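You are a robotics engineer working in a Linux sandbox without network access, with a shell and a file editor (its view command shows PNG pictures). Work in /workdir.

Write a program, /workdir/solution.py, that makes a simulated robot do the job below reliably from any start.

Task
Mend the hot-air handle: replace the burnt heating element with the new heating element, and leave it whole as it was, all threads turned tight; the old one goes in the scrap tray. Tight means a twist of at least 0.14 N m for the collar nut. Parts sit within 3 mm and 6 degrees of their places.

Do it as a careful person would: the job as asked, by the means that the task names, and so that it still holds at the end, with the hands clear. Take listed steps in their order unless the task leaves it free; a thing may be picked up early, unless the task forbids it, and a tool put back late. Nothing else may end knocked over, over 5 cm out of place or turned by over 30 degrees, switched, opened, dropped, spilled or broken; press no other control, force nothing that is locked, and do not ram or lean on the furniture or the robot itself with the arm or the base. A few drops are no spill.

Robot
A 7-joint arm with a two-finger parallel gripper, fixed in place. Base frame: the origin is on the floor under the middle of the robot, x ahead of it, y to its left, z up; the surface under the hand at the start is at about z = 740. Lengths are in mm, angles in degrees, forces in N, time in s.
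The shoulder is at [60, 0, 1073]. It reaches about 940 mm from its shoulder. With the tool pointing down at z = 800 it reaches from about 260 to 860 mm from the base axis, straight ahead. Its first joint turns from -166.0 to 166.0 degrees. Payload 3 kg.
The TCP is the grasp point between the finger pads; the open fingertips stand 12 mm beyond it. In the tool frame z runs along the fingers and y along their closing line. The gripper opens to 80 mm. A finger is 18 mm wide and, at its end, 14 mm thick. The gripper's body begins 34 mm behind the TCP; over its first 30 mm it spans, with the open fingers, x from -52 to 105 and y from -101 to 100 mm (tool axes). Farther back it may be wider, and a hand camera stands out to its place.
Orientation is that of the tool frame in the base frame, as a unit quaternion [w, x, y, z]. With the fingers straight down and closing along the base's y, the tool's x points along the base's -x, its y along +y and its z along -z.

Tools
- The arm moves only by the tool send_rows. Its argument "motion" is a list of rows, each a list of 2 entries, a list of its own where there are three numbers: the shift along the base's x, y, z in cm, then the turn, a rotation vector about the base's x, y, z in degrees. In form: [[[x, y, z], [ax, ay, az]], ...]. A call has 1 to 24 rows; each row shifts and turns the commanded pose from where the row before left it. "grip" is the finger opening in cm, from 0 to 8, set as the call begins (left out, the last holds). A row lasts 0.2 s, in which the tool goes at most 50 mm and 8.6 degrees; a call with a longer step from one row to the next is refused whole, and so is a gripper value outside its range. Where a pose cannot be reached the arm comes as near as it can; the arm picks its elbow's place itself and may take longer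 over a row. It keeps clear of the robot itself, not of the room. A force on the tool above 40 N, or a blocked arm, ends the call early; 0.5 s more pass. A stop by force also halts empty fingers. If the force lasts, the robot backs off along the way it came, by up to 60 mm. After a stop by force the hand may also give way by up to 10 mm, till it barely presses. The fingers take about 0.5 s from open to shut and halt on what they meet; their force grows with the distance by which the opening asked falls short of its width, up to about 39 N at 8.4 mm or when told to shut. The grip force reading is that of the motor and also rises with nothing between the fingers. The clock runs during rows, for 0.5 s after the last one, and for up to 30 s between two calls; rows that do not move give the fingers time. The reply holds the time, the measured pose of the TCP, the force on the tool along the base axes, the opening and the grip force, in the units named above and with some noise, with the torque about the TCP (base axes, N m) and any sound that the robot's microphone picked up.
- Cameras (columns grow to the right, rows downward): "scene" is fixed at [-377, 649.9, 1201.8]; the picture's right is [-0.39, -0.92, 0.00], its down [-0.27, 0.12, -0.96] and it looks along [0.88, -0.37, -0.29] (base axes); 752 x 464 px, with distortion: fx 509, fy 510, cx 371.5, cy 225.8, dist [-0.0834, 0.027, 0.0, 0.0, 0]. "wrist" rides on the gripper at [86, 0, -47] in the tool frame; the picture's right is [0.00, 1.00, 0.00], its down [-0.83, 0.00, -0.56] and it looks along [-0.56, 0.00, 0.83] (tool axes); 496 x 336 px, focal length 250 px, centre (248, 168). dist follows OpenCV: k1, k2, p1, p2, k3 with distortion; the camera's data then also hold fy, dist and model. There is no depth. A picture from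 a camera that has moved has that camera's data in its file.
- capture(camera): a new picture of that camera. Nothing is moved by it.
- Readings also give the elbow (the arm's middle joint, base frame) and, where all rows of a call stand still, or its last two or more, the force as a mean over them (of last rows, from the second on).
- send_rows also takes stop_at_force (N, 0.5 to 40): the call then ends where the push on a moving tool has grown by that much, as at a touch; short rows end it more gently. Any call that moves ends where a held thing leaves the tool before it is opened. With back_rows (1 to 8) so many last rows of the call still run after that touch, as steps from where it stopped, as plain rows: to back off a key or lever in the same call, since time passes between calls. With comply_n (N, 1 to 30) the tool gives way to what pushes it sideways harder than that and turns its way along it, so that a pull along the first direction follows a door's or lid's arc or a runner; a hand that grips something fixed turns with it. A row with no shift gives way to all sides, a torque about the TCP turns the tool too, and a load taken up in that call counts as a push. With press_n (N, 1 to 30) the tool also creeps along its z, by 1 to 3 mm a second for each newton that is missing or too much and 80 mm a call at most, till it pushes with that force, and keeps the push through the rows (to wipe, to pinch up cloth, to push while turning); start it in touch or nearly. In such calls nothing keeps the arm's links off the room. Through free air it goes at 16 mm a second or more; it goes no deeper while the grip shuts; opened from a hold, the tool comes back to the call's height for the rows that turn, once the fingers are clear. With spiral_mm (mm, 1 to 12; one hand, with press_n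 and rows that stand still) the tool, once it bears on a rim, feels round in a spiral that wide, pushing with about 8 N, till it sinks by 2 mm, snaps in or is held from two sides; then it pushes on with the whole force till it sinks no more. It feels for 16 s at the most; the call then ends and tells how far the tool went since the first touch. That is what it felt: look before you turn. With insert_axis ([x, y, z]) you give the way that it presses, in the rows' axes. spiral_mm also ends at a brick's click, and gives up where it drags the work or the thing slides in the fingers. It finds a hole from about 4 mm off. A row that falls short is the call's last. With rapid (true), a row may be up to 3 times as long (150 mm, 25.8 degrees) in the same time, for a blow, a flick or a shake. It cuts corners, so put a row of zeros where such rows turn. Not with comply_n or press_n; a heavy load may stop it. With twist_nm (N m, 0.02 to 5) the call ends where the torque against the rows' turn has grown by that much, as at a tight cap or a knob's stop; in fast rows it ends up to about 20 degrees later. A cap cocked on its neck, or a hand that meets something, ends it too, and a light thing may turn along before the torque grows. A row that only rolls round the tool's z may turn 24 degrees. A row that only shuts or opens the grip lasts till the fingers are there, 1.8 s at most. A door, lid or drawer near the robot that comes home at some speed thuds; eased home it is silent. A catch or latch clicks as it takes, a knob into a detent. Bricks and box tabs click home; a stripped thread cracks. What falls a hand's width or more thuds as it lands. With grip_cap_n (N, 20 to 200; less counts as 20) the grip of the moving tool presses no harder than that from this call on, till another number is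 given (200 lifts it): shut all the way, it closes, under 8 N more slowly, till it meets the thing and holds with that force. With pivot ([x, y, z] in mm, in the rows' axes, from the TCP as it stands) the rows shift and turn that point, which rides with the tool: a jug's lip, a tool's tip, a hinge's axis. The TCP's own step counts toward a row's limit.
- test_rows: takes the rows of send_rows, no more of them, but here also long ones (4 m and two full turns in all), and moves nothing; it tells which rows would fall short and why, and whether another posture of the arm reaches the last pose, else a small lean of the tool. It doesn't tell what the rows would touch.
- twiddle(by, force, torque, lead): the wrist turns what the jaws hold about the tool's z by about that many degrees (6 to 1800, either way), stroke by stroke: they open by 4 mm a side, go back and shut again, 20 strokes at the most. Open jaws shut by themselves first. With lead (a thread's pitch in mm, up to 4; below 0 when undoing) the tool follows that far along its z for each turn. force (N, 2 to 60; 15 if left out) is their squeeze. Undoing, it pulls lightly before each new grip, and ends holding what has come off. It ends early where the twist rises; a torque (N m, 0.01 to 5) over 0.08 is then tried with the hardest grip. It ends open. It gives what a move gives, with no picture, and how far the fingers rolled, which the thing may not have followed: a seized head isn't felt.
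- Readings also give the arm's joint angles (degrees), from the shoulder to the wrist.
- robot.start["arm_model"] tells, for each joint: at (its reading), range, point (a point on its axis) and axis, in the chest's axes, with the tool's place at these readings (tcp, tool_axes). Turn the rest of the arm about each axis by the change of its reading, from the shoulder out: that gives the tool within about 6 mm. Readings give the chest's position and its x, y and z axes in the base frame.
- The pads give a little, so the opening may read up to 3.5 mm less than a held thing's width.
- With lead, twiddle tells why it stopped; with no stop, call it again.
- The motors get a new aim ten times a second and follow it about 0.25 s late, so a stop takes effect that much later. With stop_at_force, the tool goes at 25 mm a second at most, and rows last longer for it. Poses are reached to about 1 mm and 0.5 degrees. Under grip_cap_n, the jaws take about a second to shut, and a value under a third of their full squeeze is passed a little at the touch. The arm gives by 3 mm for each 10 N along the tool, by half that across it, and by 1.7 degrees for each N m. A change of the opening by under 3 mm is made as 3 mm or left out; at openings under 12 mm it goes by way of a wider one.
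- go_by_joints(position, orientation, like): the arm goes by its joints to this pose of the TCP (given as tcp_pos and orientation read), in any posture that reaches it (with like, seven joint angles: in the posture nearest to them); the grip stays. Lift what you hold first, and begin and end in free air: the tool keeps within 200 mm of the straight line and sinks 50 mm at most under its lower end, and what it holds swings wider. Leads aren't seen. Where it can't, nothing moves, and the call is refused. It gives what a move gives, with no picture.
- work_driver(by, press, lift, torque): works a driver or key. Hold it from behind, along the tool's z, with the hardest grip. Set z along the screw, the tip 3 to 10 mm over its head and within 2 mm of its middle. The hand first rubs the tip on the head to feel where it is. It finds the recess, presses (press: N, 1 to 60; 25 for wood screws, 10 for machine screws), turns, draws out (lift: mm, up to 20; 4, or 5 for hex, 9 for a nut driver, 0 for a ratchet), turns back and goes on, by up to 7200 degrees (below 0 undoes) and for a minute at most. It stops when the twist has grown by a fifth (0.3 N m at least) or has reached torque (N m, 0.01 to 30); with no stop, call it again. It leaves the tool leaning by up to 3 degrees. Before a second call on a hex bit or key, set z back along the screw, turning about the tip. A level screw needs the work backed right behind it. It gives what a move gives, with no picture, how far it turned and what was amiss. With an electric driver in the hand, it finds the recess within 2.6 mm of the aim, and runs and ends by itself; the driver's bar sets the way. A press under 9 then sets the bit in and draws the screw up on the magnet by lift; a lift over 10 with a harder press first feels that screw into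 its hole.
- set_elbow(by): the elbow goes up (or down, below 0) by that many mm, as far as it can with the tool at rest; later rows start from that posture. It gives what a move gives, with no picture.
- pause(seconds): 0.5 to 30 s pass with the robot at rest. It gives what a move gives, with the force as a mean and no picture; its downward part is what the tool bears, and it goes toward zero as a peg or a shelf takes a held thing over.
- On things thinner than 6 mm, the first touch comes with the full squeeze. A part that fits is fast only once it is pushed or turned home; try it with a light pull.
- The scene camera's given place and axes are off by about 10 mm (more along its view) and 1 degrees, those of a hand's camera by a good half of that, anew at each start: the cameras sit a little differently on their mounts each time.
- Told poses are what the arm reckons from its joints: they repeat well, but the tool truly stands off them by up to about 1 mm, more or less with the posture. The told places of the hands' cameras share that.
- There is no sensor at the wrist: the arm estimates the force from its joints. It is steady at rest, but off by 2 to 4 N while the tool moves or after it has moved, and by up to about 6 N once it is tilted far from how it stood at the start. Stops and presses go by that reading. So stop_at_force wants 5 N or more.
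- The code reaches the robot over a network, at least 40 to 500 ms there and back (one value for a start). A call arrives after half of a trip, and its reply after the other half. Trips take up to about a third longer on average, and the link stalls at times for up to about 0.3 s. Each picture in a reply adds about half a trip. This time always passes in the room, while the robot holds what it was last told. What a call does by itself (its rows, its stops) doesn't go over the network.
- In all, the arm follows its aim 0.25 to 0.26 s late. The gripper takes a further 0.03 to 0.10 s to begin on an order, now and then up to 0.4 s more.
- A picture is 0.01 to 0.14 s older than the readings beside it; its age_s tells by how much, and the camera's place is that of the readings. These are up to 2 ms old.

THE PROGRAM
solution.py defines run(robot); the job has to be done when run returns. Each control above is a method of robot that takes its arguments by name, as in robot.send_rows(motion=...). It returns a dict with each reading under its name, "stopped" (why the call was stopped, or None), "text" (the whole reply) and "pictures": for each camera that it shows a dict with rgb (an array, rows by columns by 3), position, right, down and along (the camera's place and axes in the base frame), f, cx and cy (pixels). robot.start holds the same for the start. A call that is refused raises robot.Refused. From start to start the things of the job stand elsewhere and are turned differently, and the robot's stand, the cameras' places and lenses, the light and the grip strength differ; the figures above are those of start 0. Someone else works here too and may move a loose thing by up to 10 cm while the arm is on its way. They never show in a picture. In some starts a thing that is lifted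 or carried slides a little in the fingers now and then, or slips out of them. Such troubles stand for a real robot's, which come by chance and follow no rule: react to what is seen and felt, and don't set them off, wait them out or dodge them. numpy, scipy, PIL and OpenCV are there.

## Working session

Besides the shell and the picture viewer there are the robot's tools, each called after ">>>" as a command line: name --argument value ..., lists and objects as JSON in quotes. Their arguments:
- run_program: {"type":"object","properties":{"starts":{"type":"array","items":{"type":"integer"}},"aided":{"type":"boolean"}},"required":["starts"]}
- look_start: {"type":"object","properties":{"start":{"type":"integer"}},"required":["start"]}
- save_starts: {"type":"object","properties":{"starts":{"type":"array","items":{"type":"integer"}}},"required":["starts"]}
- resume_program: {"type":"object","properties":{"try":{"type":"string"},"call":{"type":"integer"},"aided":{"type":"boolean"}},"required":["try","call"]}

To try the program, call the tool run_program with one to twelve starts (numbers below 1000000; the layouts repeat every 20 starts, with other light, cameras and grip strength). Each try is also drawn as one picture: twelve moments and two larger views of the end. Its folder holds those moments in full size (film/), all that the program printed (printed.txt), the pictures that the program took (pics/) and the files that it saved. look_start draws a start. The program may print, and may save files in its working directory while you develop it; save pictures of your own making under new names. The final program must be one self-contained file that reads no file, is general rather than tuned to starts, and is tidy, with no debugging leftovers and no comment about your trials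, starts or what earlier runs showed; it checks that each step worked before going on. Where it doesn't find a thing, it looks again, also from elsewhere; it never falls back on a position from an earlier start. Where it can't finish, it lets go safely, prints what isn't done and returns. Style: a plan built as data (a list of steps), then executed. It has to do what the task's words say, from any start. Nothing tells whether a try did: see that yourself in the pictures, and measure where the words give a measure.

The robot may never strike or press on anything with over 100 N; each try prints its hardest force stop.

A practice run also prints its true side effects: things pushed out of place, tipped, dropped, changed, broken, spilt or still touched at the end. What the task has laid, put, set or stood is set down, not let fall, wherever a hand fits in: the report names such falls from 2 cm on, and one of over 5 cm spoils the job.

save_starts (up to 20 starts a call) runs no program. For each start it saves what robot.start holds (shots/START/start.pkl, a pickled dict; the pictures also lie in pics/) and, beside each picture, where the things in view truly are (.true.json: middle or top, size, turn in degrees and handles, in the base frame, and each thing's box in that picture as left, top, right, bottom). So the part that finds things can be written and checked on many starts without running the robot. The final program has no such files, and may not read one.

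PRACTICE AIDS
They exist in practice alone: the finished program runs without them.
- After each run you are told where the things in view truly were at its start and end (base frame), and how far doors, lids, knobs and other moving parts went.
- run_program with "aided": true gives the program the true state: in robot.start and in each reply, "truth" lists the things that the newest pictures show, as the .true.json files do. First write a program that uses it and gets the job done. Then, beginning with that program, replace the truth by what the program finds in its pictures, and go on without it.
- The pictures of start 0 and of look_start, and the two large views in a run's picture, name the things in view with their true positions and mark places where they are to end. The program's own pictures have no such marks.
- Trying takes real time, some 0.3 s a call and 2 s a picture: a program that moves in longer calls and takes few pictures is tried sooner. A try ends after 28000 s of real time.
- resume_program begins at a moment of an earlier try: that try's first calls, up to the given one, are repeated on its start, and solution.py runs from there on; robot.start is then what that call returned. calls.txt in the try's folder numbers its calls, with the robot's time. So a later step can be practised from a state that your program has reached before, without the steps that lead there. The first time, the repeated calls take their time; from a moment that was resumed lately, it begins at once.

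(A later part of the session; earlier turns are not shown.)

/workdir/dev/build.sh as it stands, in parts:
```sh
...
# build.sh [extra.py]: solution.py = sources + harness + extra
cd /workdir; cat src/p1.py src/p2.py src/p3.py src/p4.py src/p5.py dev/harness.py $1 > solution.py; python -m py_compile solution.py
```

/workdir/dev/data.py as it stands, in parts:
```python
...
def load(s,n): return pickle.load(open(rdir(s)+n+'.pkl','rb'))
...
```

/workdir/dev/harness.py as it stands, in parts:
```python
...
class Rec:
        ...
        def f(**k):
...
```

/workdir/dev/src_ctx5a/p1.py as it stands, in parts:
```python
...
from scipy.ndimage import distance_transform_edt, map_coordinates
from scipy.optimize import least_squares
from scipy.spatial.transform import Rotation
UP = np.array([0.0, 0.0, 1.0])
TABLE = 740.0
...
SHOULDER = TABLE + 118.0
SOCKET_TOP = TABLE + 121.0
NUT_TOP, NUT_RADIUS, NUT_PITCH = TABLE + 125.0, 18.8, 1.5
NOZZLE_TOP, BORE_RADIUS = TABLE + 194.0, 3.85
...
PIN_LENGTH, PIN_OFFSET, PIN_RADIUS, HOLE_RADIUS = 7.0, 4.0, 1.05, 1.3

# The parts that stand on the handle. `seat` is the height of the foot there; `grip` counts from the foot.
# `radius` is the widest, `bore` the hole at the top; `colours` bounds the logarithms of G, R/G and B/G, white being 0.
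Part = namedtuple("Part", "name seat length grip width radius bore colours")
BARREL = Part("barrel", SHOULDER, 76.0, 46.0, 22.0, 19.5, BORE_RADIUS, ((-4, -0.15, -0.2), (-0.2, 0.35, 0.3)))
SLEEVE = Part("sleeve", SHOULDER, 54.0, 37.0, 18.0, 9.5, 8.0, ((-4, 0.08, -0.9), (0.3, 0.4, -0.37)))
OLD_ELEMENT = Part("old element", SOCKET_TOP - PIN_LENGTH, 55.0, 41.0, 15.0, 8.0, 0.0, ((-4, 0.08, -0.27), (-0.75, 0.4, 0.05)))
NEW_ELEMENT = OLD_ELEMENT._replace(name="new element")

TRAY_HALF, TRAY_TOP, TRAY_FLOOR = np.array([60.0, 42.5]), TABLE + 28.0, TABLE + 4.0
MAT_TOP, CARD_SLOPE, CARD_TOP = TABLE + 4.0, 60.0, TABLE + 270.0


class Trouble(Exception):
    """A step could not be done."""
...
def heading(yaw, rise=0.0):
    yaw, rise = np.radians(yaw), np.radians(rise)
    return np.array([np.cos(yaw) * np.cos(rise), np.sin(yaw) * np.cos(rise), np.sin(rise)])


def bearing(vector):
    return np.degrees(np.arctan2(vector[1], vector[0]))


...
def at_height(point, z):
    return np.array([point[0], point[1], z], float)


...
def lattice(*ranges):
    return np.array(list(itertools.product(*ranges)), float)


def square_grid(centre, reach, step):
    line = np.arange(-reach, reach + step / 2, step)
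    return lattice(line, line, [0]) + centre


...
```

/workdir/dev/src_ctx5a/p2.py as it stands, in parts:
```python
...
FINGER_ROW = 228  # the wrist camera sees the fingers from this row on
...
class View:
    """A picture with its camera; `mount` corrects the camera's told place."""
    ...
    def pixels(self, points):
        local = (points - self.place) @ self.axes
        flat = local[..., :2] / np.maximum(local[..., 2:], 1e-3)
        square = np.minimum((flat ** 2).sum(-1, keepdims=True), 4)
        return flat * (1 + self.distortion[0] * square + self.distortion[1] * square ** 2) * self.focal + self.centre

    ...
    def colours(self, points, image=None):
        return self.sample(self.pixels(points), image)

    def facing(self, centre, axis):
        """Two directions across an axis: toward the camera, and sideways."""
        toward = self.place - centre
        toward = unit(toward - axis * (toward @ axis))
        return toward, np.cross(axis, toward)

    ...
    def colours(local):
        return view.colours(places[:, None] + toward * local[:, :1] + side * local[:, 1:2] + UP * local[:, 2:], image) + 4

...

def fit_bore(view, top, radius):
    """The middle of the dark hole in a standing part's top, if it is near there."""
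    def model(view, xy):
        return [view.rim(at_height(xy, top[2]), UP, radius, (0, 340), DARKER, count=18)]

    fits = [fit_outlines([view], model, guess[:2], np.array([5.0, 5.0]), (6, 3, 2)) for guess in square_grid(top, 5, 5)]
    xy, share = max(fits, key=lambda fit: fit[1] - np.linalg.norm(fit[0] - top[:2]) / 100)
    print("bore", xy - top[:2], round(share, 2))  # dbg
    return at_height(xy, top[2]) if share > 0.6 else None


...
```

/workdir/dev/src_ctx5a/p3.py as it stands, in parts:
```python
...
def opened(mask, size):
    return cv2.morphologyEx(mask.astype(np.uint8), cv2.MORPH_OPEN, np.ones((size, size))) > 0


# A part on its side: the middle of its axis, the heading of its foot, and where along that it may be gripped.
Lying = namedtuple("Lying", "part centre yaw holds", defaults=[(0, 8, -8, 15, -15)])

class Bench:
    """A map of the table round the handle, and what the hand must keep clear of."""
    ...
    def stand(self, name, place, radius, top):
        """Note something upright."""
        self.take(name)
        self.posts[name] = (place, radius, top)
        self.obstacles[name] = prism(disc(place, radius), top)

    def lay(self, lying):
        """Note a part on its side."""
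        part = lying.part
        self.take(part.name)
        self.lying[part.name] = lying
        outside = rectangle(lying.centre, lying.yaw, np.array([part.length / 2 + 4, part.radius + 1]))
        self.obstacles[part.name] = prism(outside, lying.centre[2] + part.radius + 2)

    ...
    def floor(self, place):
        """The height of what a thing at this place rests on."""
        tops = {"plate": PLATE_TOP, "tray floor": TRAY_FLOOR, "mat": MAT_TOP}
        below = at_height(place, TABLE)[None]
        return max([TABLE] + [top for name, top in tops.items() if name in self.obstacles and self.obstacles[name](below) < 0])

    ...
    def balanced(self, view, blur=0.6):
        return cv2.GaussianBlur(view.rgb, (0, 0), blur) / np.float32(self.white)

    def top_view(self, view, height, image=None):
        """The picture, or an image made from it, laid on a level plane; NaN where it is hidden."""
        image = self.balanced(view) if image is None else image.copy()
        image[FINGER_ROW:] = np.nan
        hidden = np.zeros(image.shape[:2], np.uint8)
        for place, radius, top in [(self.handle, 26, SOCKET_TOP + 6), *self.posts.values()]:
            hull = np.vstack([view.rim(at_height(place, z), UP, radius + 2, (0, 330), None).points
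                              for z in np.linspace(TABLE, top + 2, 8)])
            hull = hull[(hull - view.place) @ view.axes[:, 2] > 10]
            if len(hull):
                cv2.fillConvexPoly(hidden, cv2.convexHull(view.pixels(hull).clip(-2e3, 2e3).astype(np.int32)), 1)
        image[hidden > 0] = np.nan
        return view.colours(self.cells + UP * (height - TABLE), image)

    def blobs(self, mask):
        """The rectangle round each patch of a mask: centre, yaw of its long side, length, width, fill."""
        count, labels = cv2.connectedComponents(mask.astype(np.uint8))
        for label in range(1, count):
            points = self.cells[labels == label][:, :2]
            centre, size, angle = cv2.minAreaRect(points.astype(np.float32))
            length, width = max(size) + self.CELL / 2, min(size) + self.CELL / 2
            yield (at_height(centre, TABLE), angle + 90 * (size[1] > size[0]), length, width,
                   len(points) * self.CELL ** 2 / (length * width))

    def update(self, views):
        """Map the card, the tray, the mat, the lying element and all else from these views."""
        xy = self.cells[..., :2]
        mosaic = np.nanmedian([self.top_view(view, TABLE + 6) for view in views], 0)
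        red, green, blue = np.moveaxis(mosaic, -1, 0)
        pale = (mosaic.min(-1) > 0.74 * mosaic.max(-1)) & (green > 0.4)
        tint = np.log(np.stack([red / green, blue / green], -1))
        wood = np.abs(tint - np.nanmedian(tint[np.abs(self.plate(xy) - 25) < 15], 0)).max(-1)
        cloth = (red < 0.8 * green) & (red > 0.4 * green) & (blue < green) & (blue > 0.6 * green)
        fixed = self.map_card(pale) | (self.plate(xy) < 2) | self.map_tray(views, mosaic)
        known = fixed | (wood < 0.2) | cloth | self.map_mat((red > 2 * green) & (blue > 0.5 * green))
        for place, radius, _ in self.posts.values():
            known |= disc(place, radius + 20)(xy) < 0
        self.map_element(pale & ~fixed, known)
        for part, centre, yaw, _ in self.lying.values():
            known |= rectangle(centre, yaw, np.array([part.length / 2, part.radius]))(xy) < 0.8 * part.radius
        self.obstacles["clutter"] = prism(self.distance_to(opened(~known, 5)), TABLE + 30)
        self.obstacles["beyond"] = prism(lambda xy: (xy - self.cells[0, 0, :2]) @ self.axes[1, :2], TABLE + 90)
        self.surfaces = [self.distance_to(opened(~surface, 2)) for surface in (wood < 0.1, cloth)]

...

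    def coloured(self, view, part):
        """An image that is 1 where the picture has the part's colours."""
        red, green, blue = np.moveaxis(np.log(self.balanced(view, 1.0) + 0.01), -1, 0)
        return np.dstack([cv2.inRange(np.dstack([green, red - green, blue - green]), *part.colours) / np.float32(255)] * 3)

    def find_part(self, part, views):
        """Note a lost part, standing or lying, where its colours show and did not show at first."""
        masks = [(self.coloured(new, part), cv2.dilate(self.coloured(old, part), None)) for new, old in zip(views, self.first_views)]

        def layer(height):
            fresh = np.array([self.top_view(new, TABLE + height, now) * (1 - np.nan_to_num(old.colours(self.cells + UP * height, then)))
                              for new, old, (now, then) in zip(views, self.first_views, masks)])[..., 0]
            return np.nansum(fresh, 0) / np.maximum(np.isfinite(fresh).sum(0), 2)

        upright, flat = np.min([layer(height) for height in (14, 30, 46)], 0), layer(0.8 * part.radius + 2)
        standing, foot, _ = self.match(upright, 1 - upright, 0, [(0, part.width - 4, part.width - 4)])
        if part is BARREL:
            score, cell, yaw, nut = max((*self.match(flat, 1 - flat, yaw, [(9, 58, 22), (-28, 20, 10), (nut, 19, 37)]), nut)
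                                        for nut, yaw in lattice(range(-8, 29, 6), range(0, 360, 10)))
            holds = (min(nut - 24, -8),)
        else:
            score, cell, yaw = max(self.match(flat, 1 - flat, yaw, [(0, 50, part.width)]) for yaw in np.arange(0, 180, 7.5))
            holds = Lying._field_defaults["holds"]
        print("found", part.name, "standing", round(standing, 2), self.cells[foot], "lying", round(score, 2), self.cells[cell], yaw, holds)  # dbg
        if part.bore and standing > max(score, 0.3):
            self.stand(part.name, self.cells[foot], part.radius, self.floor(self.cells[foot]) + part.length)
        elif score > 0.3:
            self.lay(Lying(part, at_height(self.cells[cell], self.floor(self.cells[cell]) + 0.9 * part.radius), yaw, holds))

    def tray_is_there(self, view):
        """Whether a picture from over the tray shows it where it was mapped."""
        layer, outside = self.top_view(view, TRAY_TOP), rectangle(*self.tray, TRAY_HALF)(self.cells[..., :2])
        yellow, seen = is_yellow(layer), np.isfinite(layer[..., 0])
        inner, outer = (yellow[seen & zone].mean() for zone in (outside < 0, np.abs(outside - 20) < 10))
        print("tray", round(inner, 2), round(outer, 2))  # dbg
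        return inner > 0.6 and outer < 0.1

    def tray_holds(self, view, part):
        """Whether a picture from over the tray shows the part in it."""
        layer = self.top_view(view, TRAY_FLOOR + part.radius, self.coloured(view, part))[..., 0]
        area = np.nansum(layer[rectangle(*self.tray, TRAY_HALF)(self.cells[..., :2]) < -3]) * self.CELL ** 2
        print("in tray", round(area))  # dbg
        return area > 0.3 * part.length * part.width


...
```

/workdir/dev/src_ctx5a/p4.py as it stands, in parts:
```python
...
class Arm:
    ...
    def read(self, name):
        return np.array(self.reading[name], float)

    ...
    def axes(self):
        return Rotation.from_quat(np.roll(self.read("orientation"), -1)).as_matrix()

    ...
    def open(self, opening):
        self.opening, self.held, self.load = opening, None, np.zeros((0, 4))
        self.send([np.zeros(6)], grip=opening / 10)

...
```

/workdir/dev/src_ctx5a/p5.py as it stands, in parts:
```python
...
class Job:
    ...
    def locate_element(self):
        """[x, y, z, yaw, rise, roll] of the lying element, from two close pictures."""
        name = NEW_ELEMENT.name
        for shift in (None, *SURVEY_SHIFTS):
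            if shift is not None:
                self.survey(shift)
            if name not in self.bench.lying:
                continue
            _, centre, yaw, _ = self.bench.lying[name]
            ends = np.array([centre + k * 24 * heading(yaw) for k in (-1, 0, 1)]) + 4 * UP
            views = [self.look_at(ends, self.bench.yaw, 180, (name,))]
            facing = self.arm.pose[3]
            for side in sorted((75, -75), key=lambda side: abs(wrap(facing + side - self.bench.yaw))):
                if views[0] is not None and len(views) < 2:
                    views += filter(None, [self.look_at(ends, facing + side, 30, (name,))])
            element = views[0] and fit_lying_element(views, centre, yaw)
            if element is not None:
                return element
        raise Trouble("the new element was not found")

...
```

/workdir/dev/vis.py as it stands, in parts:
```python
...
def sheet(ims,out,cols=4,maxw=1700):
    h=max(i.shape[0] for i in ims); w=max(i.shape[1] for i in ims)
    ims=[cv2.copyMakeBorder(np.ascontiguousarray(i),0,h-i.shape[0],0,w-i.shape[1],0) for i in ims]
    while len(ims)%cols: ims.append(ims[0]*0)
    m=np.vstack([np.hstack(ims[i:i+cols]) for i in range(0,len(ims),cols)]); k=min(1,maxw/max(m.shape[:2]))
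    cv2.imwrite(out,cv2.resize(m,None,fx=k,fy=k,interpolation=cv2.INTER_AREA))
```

View /workdir/dev/m1.png

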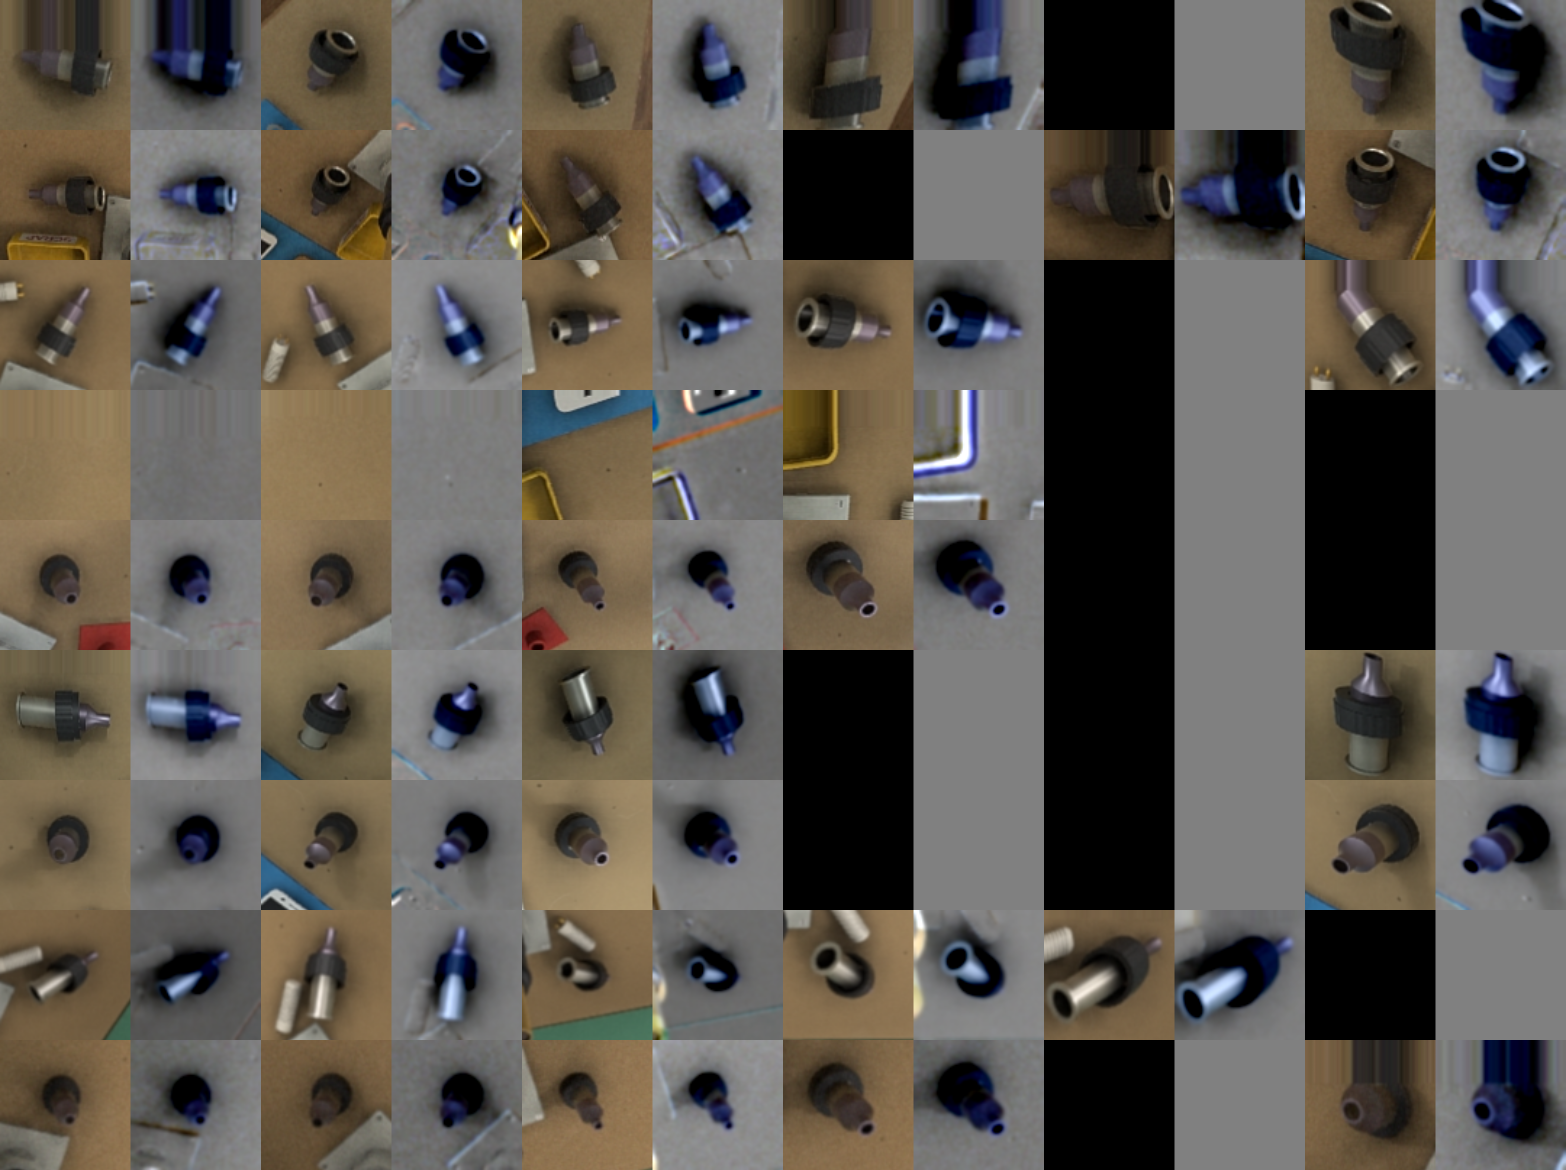

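View /workdir/dev/m0.png

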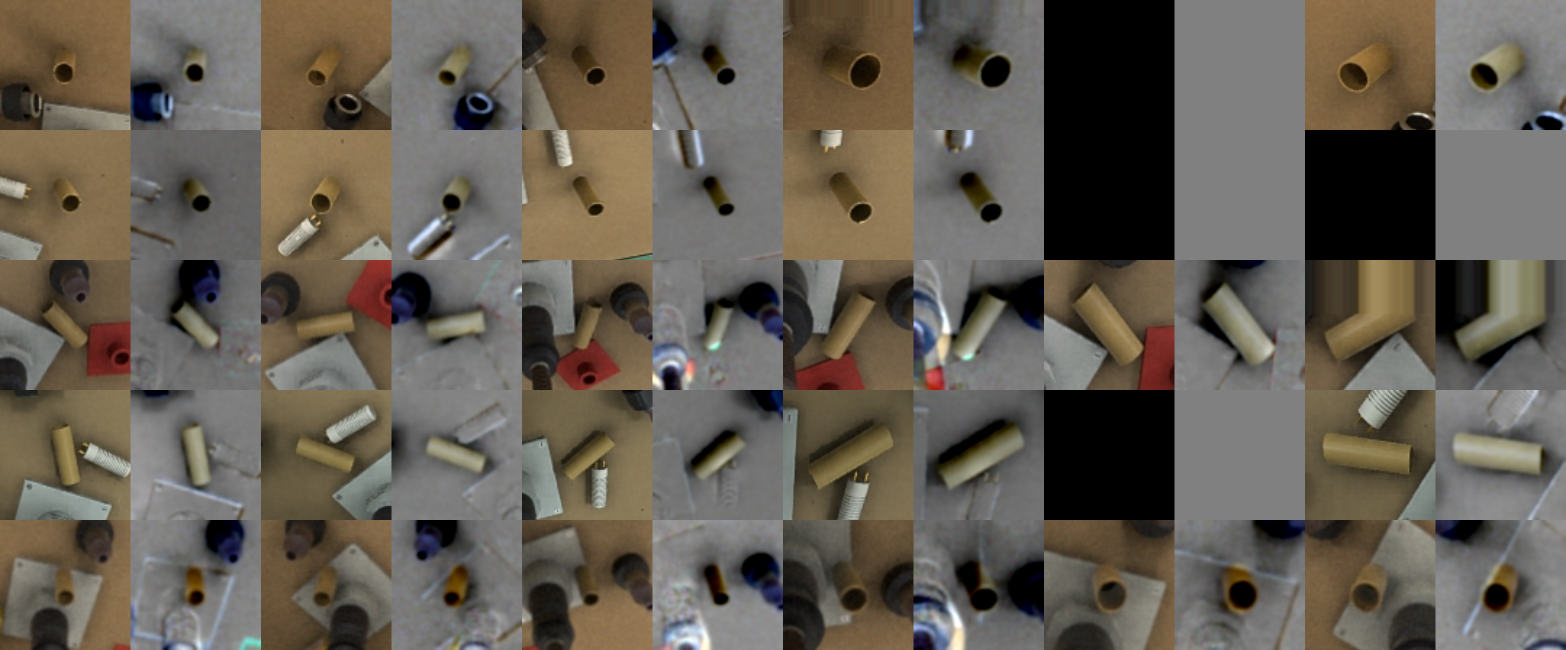

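```bash
cd /workdir; python - <<'E'
import re
p1=open('src/p1.py').read()
old=p1[p1.index("# The parts that stand on the handle."):p1.index("TRAY_HALF, TRAY_TOP")]
new='''# The parts that stand on the handle. `seat` is the height of the foot there; `grip` counts from the foot.
# `radius` is the widest and `bore` the hole at the top. `shape` lists convex pieces as rings (from the foot,
# radius), and `colours` bounds the logarithms of G, R/G and B/G, white being 0.
Part = namedtuple("Part", "name seat length grip width radius bore shape colours")
BARREL = Part("barrel", SHOULDER, 76.0, 46.0, 22.0, 19.5, BORE_RADIUS,
              (((0, 11.5), (52, 11), (62, 5.5)), ((62, 5), (76, 5))), ((-4, -0.15, -0.3), (0.2, 0.35, 0.3)))
SLEEVE = Part("sleeve", SHOULDER, 54.0, 37.0, 18.0, 9.5, 8.0,
              (((0, 9), (54, 9)),), ((-4, 0.08, -0.9), (0.3, 0.4, -0.35)))
OLD_ELEMENT = Part("old element", SOCKET_TOP - PIN_LENGTH, 55.0, 41.0, 15.0, 8.0, 0.0,
                   (((3.5, 7.5), (51.5, 7.5)),), ((-4, 0.0, -0.5), (-0.6, 0.4, 0.05)))
NEW_ELEMENT = OLD_ELEMENT._replace(name="new element")

'''
p1=p1.replace(old,new).replace("NUT_TOP, NUT_RADIUS, NUT_PITCH = TABLE + 125.0, 18.8, 1.5","NUT_TOP, NUT_LENGTH, NUT_RADIUS, NUT_PITCH = TABLE + 125.0, 19.0, 18.8, 1.5")
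p1=p1.replace("from scipy.optimize import least_squares","from scipy.optimize import least_squares, minimize")
open('src/p1.py','w').write(p1)

p2=open('src/p2.py').read()
p2=p2.replace('''    def facing(self, centre, axis):''','''    def ground(self, height):
        """The point of a level plane that each pixel shows."""
        flat = (np.stack(np.indices(self.rgb.shape[:2])[::-1], -1) - self.centre) / self.focal
        rays = np.dstack([flat, np.ones(flat.shape[:2])]) @ self.axes.T
        return self.place + rays * (height - self.place[2]) / np.minimum(rays[..., 2:], -0.05)

    def silhouette(self, pieces):
        """A mask of the convex hulls of several sets of points."""
        mask = np.zeros(self.rgb.shape[:2], np.uint8)
        for points in pieces:
            points = points[(points - self.place) @ self.axes[:, 2] > 10]
            if len(points):
                corners = np.int32(8 * self.pixels(points).clip(-2e3, 2e3))
                cv2.fillConvexPoly(mask, cv2.convexHull(corners), 1, shift=3)
        return mask

    def facing(self, centre, axis):''')
p2=p2.replace('''def fit_bore(view, top, radius):''','''def turned_piece(foot, yaw, rise, rings):
    """Points on rings (from the foot, radius) round an axis."""
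    angles = np.radians(np.arange(0, 360, 22.5))[:, None]
    circle = np.cos(angles) * heading(yaw + 90) + np.sin(angles) * heading(yaw, rise + 90)
    return np.vstack([foot + along * heading(yaw, rise) + radius * circle for along, radius in rings])


def post_piece(place, radius, top):
    return turned_piece(at_height(place, TABLE), 0, 90, ((0, radius), (top - TABLE, radius)))


def resting_part(part, floor, values):
    """The middle and the pieces of a part at [x, y, yaw of the foot, rise of the foot, place of the nut]."""
    x, y, yaw, rise, nut = values
    nut = np.clip(nut, 0, 45)
    shape = part.shape + (((nut, NUT_RADIUS), (nut + NUT_LENGTH, NUT_RADIUS)),) * (part is BARREL)
    pieces = [turned_piece(part.length / 2 * heading(yaw, rise), yaw + 180, -rise, rings) for rings in shape]
    middle = np.array([x, y, floor - np.vstack(pieces)[:, 2].min()])
    return middle, [middle + piece for piece in pieces]


def fit_silhouette(views, masks, part, floor, guesses, steps):
    """The overlap and the values with which a resting part best covers masks (1: part, 0: other, NaN: hidden)."""
    window = post_piece(guesses[0], 55, floor + part.length + 10) + UP * (floor - TABLE) * (np.arange(32) < 16)[:, None]
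    shown = [np.uint8(np.isfinite(mask)) for mask in masks]
    marked = [np.uint8(mask > 0) & view.silhouette([window]) for view, mask in zip(views, masks)]
    free = np.flatnonzero(steps)

    def overlap(values):
        pieces = resting_part(part, floor, values)[1]
        covers = [view.silhouette(pieces) & seen for view, seen in zip(views, shown)]
        both, either = (np.array([cv2.countNonZero(join(cover, mask)) for cover, mask in zip(covers, marked)])
                        for join in (np.bitwise_and, np.bitwise_or))
        weights = np.minimum(either / 400, 1)
        return weights @ (both / np.maximum(either, 1)) / max(weights.sum(), 1.5)

    guess, moves = np.array(max(guesses, key=overlap), float), np.diag(steps)[free]
    found = minimize(lambda x: -overlap(guess + x @ moves), np.zeros(len(free)), method="Nelder-Mead",
                     options={"initial_simplex": np.eye(len(free) + 1)[:, 1:], "xatol": 0.05, "fatol": 0.002, "maxfev": 250})
    return -found.fun, guess + found.x @ moves


def fit_bore(view, top, radius):''')
open('src/p2.py','w').write(p2)

p3=open('src/p3.py').read()
old=p3[p3.index("    def top_view("):p3.index("    def blobs(")]
new='''    def unhidden(self, view, image):
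        """An image with NaN where the fingers, the handle or standing parts hide the bench."""
        hidden = view.silhouette([post_piece(place, radius + 2, top + 2)
                                  for place, radius, top in [(self.handle, 26, SOCKET_TOP + 6), *self.posts.values()]])
        hidden[FINGER_ROW:] = 1
        return np.where(hidden[..., None], np.float32(np.nan), image)

    def top_view(self, view, height, image=None):
        """The picture, or an image made from it, laid on a level plane."""
        image = self.balanced(view) if image is None else image
        return view.colours(self.cells + UP * (height - TABLE), self.unhidden(view, image))

'''
p3=p3.replace(old,new)
old=p3[p3.index("    def coloured("):p3.index("    def tray_is_there(")]
new='''    def coloured(self, view, part):
        """A mask of where the picture has the part's colours."""
        red, green, blue = np.moveaxis(np.log(self.balanced(view, 1.0) + 0.01), -1, 0)
        return cv2.inRange(np.dstack([green, red - green, blue - green]), *part.colours) > 0

    def changes(self, view, first_view, part):
        """An image that is 1 where the part's colours show and did not show at first; NaN where that is unknown."""
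        ground = view.ground(TABLE + 4)
        before = first_view.colours(ground, self.balanced(first_view, 1.0))
        change = np.log((self.balanced(view, 1.0) + 0.02) / (before + 0.02))
        change -= np.nanmedian(change, (0, 1))
        mask = opened(self.coloured(view, part) & ((np.ptp(change, axis=2) > 0.09) | (change.max(2) < -0.9)), 3)
        unknown = np.isnan(before[..., 0]) | (first_view.pixels(ground)[..., 1] > FINGER_ROW)
        return np.dstack([np.where(unknown, np.nan, mask).astype(np.float32)] * 3)

    def find_part(self, part, views):
        """Note a lost part that stands or lies on the bench, or has come to stand on top of the handle."""
        images = [self.changes(view, first_view, part) for view, first_view in zip(views, self.first_views)]
        masks = [self.unhidden(view, image)[..., 0] for view, image in zip(views, images)]
        layers = np.array([self.top_view(view, TABLE + part.radius, image)[..., 0] for view, image in zip(views, images)])
        density = cv2.GaussianBlur(np.nansum(layers, 0) / np.maximum(np.isfinite(layers).sum(0), 2), (0, 0), 5)
        fits = [(self.handle, self.posts["stack"][2], True)] * bool(part.bore)
        for _ in range(3):
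            place = self.cells[np.unravel_index(density.argmax(), self.SHAPE)]
            density[np.linalg.norm(self.cells - place, axis=2) < 50] = 0
            fits += [(place, self.floor(place), upright) for upright in {False, bool(part.bore)}]

        def fit(place, floor, upright):
            if upright:
                guesses, steps = [[x, y, 0, -90, 0] for x, y, _ in [place, *square_grid(place, 12, 12)]], [6, 6, 0, 0, 0]
            elif part is BARREL:
                guesses, steps = lattice(*place[:2, None], range(0, 360, 30), [8], [8, 30]), [8, 8, 15, 8, 10]
            else:
                guesses, steps = lattice(*place[:2, None], range(0, 180, 15), [0], [0]), [6, 6, 10, 6, 0]
            overlap, values = fit_silhouette(views, masks, part, floor, guesses, steps)
            return overlap, upright, resting_part(part, floor, values)[0], values

        found = [fit(*where) for where in fits]
        overlap, upright, middle, (_, _, yaw, rise, nut) = max(found, key=lambda found: found[0])
        print("found", part.name, upright, middle, np.array([yaw, rise, nut]), "%.2f" % overlap, np.sort([int(100 * f[0]) for f in found])[-2::-1][:3])  # dbg
        if overlap > 0.45 and upright:
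            self.stand(part.name, middle, part.radius, middle[2] + part.length / 2)
        elif overlap > 0.45:
            holds = (min(part.length / 2 - nut - NUT_LENGTH - 14, -8),) if part is BARREL else HOLDS
            self.lay(Lying(part, middle, yaw, rise, holds))

'''
p3=p3.replace(old,new)
p3=p3.replace('''# A part on its side: the middle of its axis, the heading of its foot, and where along that it may be gripped.
Lying = namedtuple("Lying", "part centre yaw holds", defaults=[(0, 8, -8, 15, -15)])''','''# A part on its side: the middle of its axis, the heading and rise of its foot, and where along that it may be gripped.
HOLDS = (0, 8, -8, 15, -15)
Lying = namedtuple("Lying", "part centre yaw rise holds", defaults=[0, HOLDS])''')
p3=p3.replace("for part, centre, yaw, _ in self.lying.values():","for part, centre, yaw, *_ in self.lying.values():")
p3=p3.replace("layer = self.top_view(view, TRAY_FLOOR + part.radius, self.coloured(view, part))[..., 0]","layer = self.top_view(view, TRAY_FLOOR + part.radius, np.dstack([np.float32(self.coloured(view, part))] * 3))[..., 0]")
open('src/p3.py','w').write(p3)
p5=open('src/p5.py').read()
p5=p5.replace("_, centre, yaw, _ = self.bench.lying[name]","_, centre, yaw, *_ = self.bench.lying[name]")
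open('src/p5.py','w').write(p5)
E
cd dev; cat > h4.py <<'E'
from ut import *
def V(x): v=View.__new__(View); v.__dict__=x; return v
D=[{k:([V(x) for x in v] if k in('V','V0','W') else v) for k,v in d.items()} for d in pickle.load(open('/tmp/drops.pkl','rb'))]
import builtins
def print(*a): builtins.print(*a,end=' ')
import fake; fake.print=print
np.set_printoptions(precision=0,suppress=True)
if __name__=='__main__':
  for d in D:
    if len(sys.argv)>1 and str(d['k']) not in sys.argv[1]: continue
    if d['k']==1 or len(sys.argv)>1: b=Bench(d['H'],d['yaw'],d['V0'])
    part,name={1:(BARREL,'steel barrel'),2:(SLEEVE,'mica sleeve'),3:(OLD_ELEMENT,'burnt heating element')}[d['k']]
    b.stand('stack',d['H'],12,{1:912,2:909,3:861}[d['k']]); t=d['T'].get(name); nut=d['T'].get('collar nut'); t0=time.time()
    print(d['s']); b.find_part(part,d['V']); f=b.lying.get(part.name)
    builtins.print('| true',t and (np.int32(t['centre']),t['yaw']+90,t.get('tilt')), (38-9.5-np.round((np.array(nut['centre'])-t['centre'])[:2]@heading(f.yaw)[:2]) if d['k']==1 and t and f else ''),round(time.time()-t0,1))
E
python h4.py
```

```text
25 found barrel False [219. 353. 758.] [328. -10.  43.] 0.83 [76 55 54] | true (array([223, 350, 755], dtype=int32), 104.0, 102) 46.5 1.0
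25 found sleeve False [114. 328. 750.] [14.  1.  0.] 0.06 [5 5 4] | true (array([291, 532, 885], dtype=int32), 45.0, 0)  0.7
26 found barrel False [484. -10. 762.] [282. -16.  41.] 0.76 [65 64 62] | true (array([487, -20, 755], dtype=int32), -85.0, 102) 45.5 1.0
26 found sleeve True [438.  39. 767.] [  0. -90.   0.] 0.63 [41  5  4] | true (array([438,  39, 767], dtype=int32), 0.0, 0)  0.7
26 found old element False [589.  43. 748.] [168.  -1.   0.] 0.52 [39 33] | true (array([590,  42, 753], dtype=int32), -1.0, 104)  0.6
28 found barrel False [390. 160. 760.] [170.  -8.  29.] 0.75 [64 56 53] | true (array([375, 162, 756], dtype=int32), -16.0, 105) 43.5 1.0
28 found sleeve False [232. 249. 764.] [144. -39.   0.] 0.07 [2 1 1] | true (array([482, 170, 885], dtype=int32), 1.0, 0)  0.7
29 found barrel False [257. 272. 771.] [273. -21.  -2.] 0.27 [18 18 10] | true (array([233, 446,  14], dtype=int32), 48.0, 101)  1.2
29 found sleeve True [217. 517. 767.] [  0. -90.   0.] 0.65 [47  4  4] | true (array([218, 517, 767], dtype=int32), 45.0, 0)  0.7
29 found old element False [392. 559. 748.] [50. -0.  0.] 0.51 [28  9] | true (array([393, 554, 748], dtype=int32), 230.0, 90)  0.6
30 found barrel True [210. 539. 950.] [  0. -90.   0.] 0.38 [21 20 20] | true (array([220, 545, 961], dtype=int32), 3.0, 2)  1.1
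31 found barrel True [170. 501. 778.] [  0. -90.   0.] 0.80 [70 55 51] | true (array([169, 501, 778], dtype=int32), 45.0, 0)  1.0
31 found sleeve False [187. 549. 749.] [117.   0.   0.] 0.73 [69 35 33] | true (array([186, 550, 749], dtype=int32), -64.0, 90)  0.8
31 found old element False [377. 537. 752.] [140.   1.   0.] 0.65 [20  8] | true (array([375, 538, 752], dtype=int32), -43.0, 90)  0.7
32 found barrel False [278. 344. 759.] [327.  -3.  32.] 0.90 [69 59 58] | true (array([278, 343, 757], dtype=int32), 149.0, 85) 31.5 1.1
32 found sleeve False [279. 426. 750.] [74. -1.  0.] 0.86 [56 42 37] | true (array([279, 425, 749], dtype=int32), 255.0, 90)  0.8
32 found old element False [453. 466. 752.] [ 2. -2.  0.] 0.68 [42 11] | true (array([459, 465, 752], dtype=int32), 180.0, 90)  0.7
33 found barrel True [342. 468. 778.] [  0. -90.   0.] 0.85 [55 19 16] | true (array([342, 468, 778], dtype=int32), 47.0, 0)  1.0
33 found sleeve False [101. 502. 753.] [152.  -8.   0.] 0.21 [18 12 10] | true (array([362, 603, 885], dtype=int32), 47.0, 0)  0.7
34 found barrel False [208. 569. 760.] [ 3. 10. 30.] 0.76 [56 50 49] | true (array([207, 570, 759], dtype=int32), -25.0, 112) 31.5 1.0
34 found sleeve True [411. 479. 771.] [  0. -90.   0.] 0.05 [5 4 4] | true (array([326, 567, 885], dtype=int32), 45.0, 0)  0.6
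35 found barrel True [ 194. -393.  778.] [  0. -90.   0.] 0.80 [63 27 17] | true (array([ 195, -392,  778], dtype=int32), 270.0, 0)  1.0
35 found sleeve True [ 175. -442.  774.] [  0. -90.   0.] 0.42 [37 10  8] | true (array([ 176, -441,  775], dtype=int32), 270.0, 0)  0.7
35 found old element False [  99. -511.  766.] [93. 45.  0.] 0.67 [38 12] | true (array([  98, -515,  762], dtype=int32), 255.0, 53)  0.6
```

```bash
cd /workdir; python - <<'E'
p3=open('src/p3.py').read()
old=p3[p3.index("        fits = [(self.handle, self.posts"):p3.index("    def tray_is_there(")]
new='''        fits = [self.fit_standing(part, views, masks, self.handle, self.posts["stack"][2])]
        for _ in range(3):
            place = self.cells[np.unravel_index(density.argmax(), self.SHAPE)]
            density[np.linalg.norm(self.cells - place, axis=2) < 50] = 0
            fits.append(self.fit_standing(part, views, masks, place, self.floor(place)))
            for rise, nut in ((12, 6), (-4, 34), (20, 30)) if part is BARREL else ((0, 0),):
                fits.append(fit_silhouette(views, masks, part, self.floor(place), lattice(*place[:2, None], range(0, 360, 20), [rise], [nut]),
                                           [8, 8, 12, 6, 8 * (part is BARREL)]))
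        overlap, middle, (yaw, rise, nut) = max(fits, key=lambda fit: fit[0])
        print("found", part.name, middle, np.array([yaw, rise, nut]), "%.2f" % overlap, np.sort([int(100 * f[0]) for f in fits])[-2::-1][:3])  # dbg
        if overlap > 0.35 and part.bore and rise == -90:
            self.stand(part.name, middle, part.radius, middle[2] + part.length / 2)
        elif overlap > 0.35:
            holds = (min(part.length / 2 - nut - NUT_LENGTH - 14, -8),) if part is BARREL else HOLDS
            self.lay(Lying(part, middle, yaw, rise, holds))

    @staticmethod
    def fit_standing(part, views, masks, place, floor):
        return fit_silhouette(views, masks, part, floor, [[x, y, 0, -90, 0] for x, y, _ in square_grid(place, 12, 12)], [6, 6, 0, 0, 0])

'''
p3=p3.replace(old,new)
open('src/p3.py','w').write(p3)
p2=open('src/p2.py').read()
p2=p2.replace('''    return -found.fun, guess + found.x @ moves
''','''    values = guess + found.x @ moves
    return -found.fun, resting_part(part, floor, values)[0], values[2:]
''').replace('"""The overlap and the values with which a resting part best covers masks (1: part, 0: other, NaN: hidden)."""','"""Lay a resting part over masks (1: part, 0: other, NaN: hidden); returns the overlap, its middle and its other values."""')
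open('src/p2.py','w').write(p2)
E
cd dev; python h4.py 1 | sed 's/array//g; s/, dtype=int32//g'
```

```text
25 found barrel [218. 354. 758.] [326.  -9.  41.] 0.83 [83 82 76] | true (([223, 350, 755]), 104.0, 102) 46.5 1.8
26 found barrel [485. -13. 760.] [283. -14.  42.] 0.77 [76 75 66] | true (([487, -20, 755]), -85.0, 102) 45.5 1.8
28 found barrel [380. 162. 759.] [169. -11.  40.] 0.76 [75 74 65] | true (([375, 162, 756]), -16.0, 105) 43.5 1.8
29 found barrel [245. 268. 756.] [291.  17.   3.] 0.23 [21 21 18] | true (([233, 446,  14]), 48.0, 101)  1.7
30 found barrel [210. 538. 950.] [  0. -90.   0.] 0.36 [28 25 22] | true (([220, 545, 961]), 3.0, 2)  1.9
31 found barrel [170. 501. 778.] [  0. -90.   0.] 0.80 [56 56 54] | true (([169, 501, 778]), 45.0, 0)  1.7
32 found barrel [278. 343. 759.] [327.  -3.  33.] 0.89 [89 88 69] | true (([278, 343, 757]), 149.0, 85) 31.5 1.8
33 found barrel [342. 468. 778.] [  0. -90.   0.] 0.84 [56 55 55] | true (([342, 468, 778]), 47.0, 0)  1.7
34 found barrel [208. 569. 762.] [ 2. 16. 32.] 0.77 [77 74 56] | true (([207, 570, 759]), -25.0, 112) 31.5 1.8
35 found barrel [ 194. -393.  778.] [  0. -90.   0.] 0.80 [64 62 61] | true (([ 195, -392,  778]), 270.0, 0)  1.6
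```

```bash
cd /workdir/dev; cat > h6.py <<'E'
from h4 import *
ims=[]
for d in D:
    if d['k']!=1 or d['s'] not in (25,26,28,32,34): continue
    b=Bench(d['H'],d['yaw'],d['V0']); b.stand('stack',d['H'],12,912); part=BARREL; t=d['T']['steel barrel']; p=np.array(t['centre'],float)
    masks=[b.unhidden(v,b.changes(v,o,part))[...,0] for v,o in zip(d['V'],d['V0'])]
    nd=np.array(d['T']['collar nut']['centre'])-p; y=bearing(nd)+(0 if d['s']<30 else 180)
    if d['s']==34: y=0
    F=[fit_silhouette(d['V'],masks,part,TABLE,[[p[0],p[1],y+fl,r,n]],[4,4,8,6,6]) for fl,r,n in (((0,12,10),(180,-10,42)) if d['s']<30 else ((0,5,31),(180,-5,25)))]
    builtins.print(d['s'],y,*[('%.2f'%f[0],f[1],f[2]) for f in F])
    for v,m in zip(d['V'],masks):
        x,y=v.pixels(p); k=3
        im=v.rgb.clip(0,255).astype(np.uint8)[:,:,::-1].copy(); im=np.uint8((im*1.5).clip(0,255)); im[m>0,1]=np.uint8(im[m>0,1]*.6+90)
        im=cv2.resize(im,None,fx=k,fy=k,interpolation=cv2.INTER_NEAREST)
        for f,col in zip(F,((0,0,255),(255,0,0))):
            s=cv2.resize(v.silhouette(resting_part(part,TABLE,[*f[1][:2],*f[2]])[1]),None,fx=k,fy=k,interpolation=cv2.INTER_NEAREST)
            cv2.drawContours(im,cv2.findContours(s,0,1)[0],-1,col,1)
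        ims.append(cv2.getRectSubPix(im,(260,260),(float(x*k),float(y*k))))
sheet(ims,'/workdir/dev/m0.png',6,1600)
E
python h6.py
```

```text
25 146.30993247402023 ('0.89', array([223., 350., 756.]), array([146.,  13.,   9.])) ('0.82', array([220., 352., 758.]), array([326., -10.,  45.]))
26 100.00797980144135 ('0.88', array([486., -19., 757.]), array([100.,  10.,  12.])) ('0.77', array([485., -15., 760.]), array([281., -13.,  45.]))
28 -7.594643368591445 ('0.88', array([375., 162., 757.]), array([-11.,  13.,  14.])) ('0.76', array([378., 162., 758.]), array([170., -10.,  42.]))
32 315.0 ('0.90', array([278., 343., 759.]), array([327.,  -2.,  32.])) ('0.79', array([284., 340., 759.]), array([507.,  -0.,  19.]))
34 0 ('0.77', array([208., 569., 761.]), array([ 2., 13., 32.])) ('0.65', array([211., 569., 760.]), array([177.,  -8.,  28.]))
```

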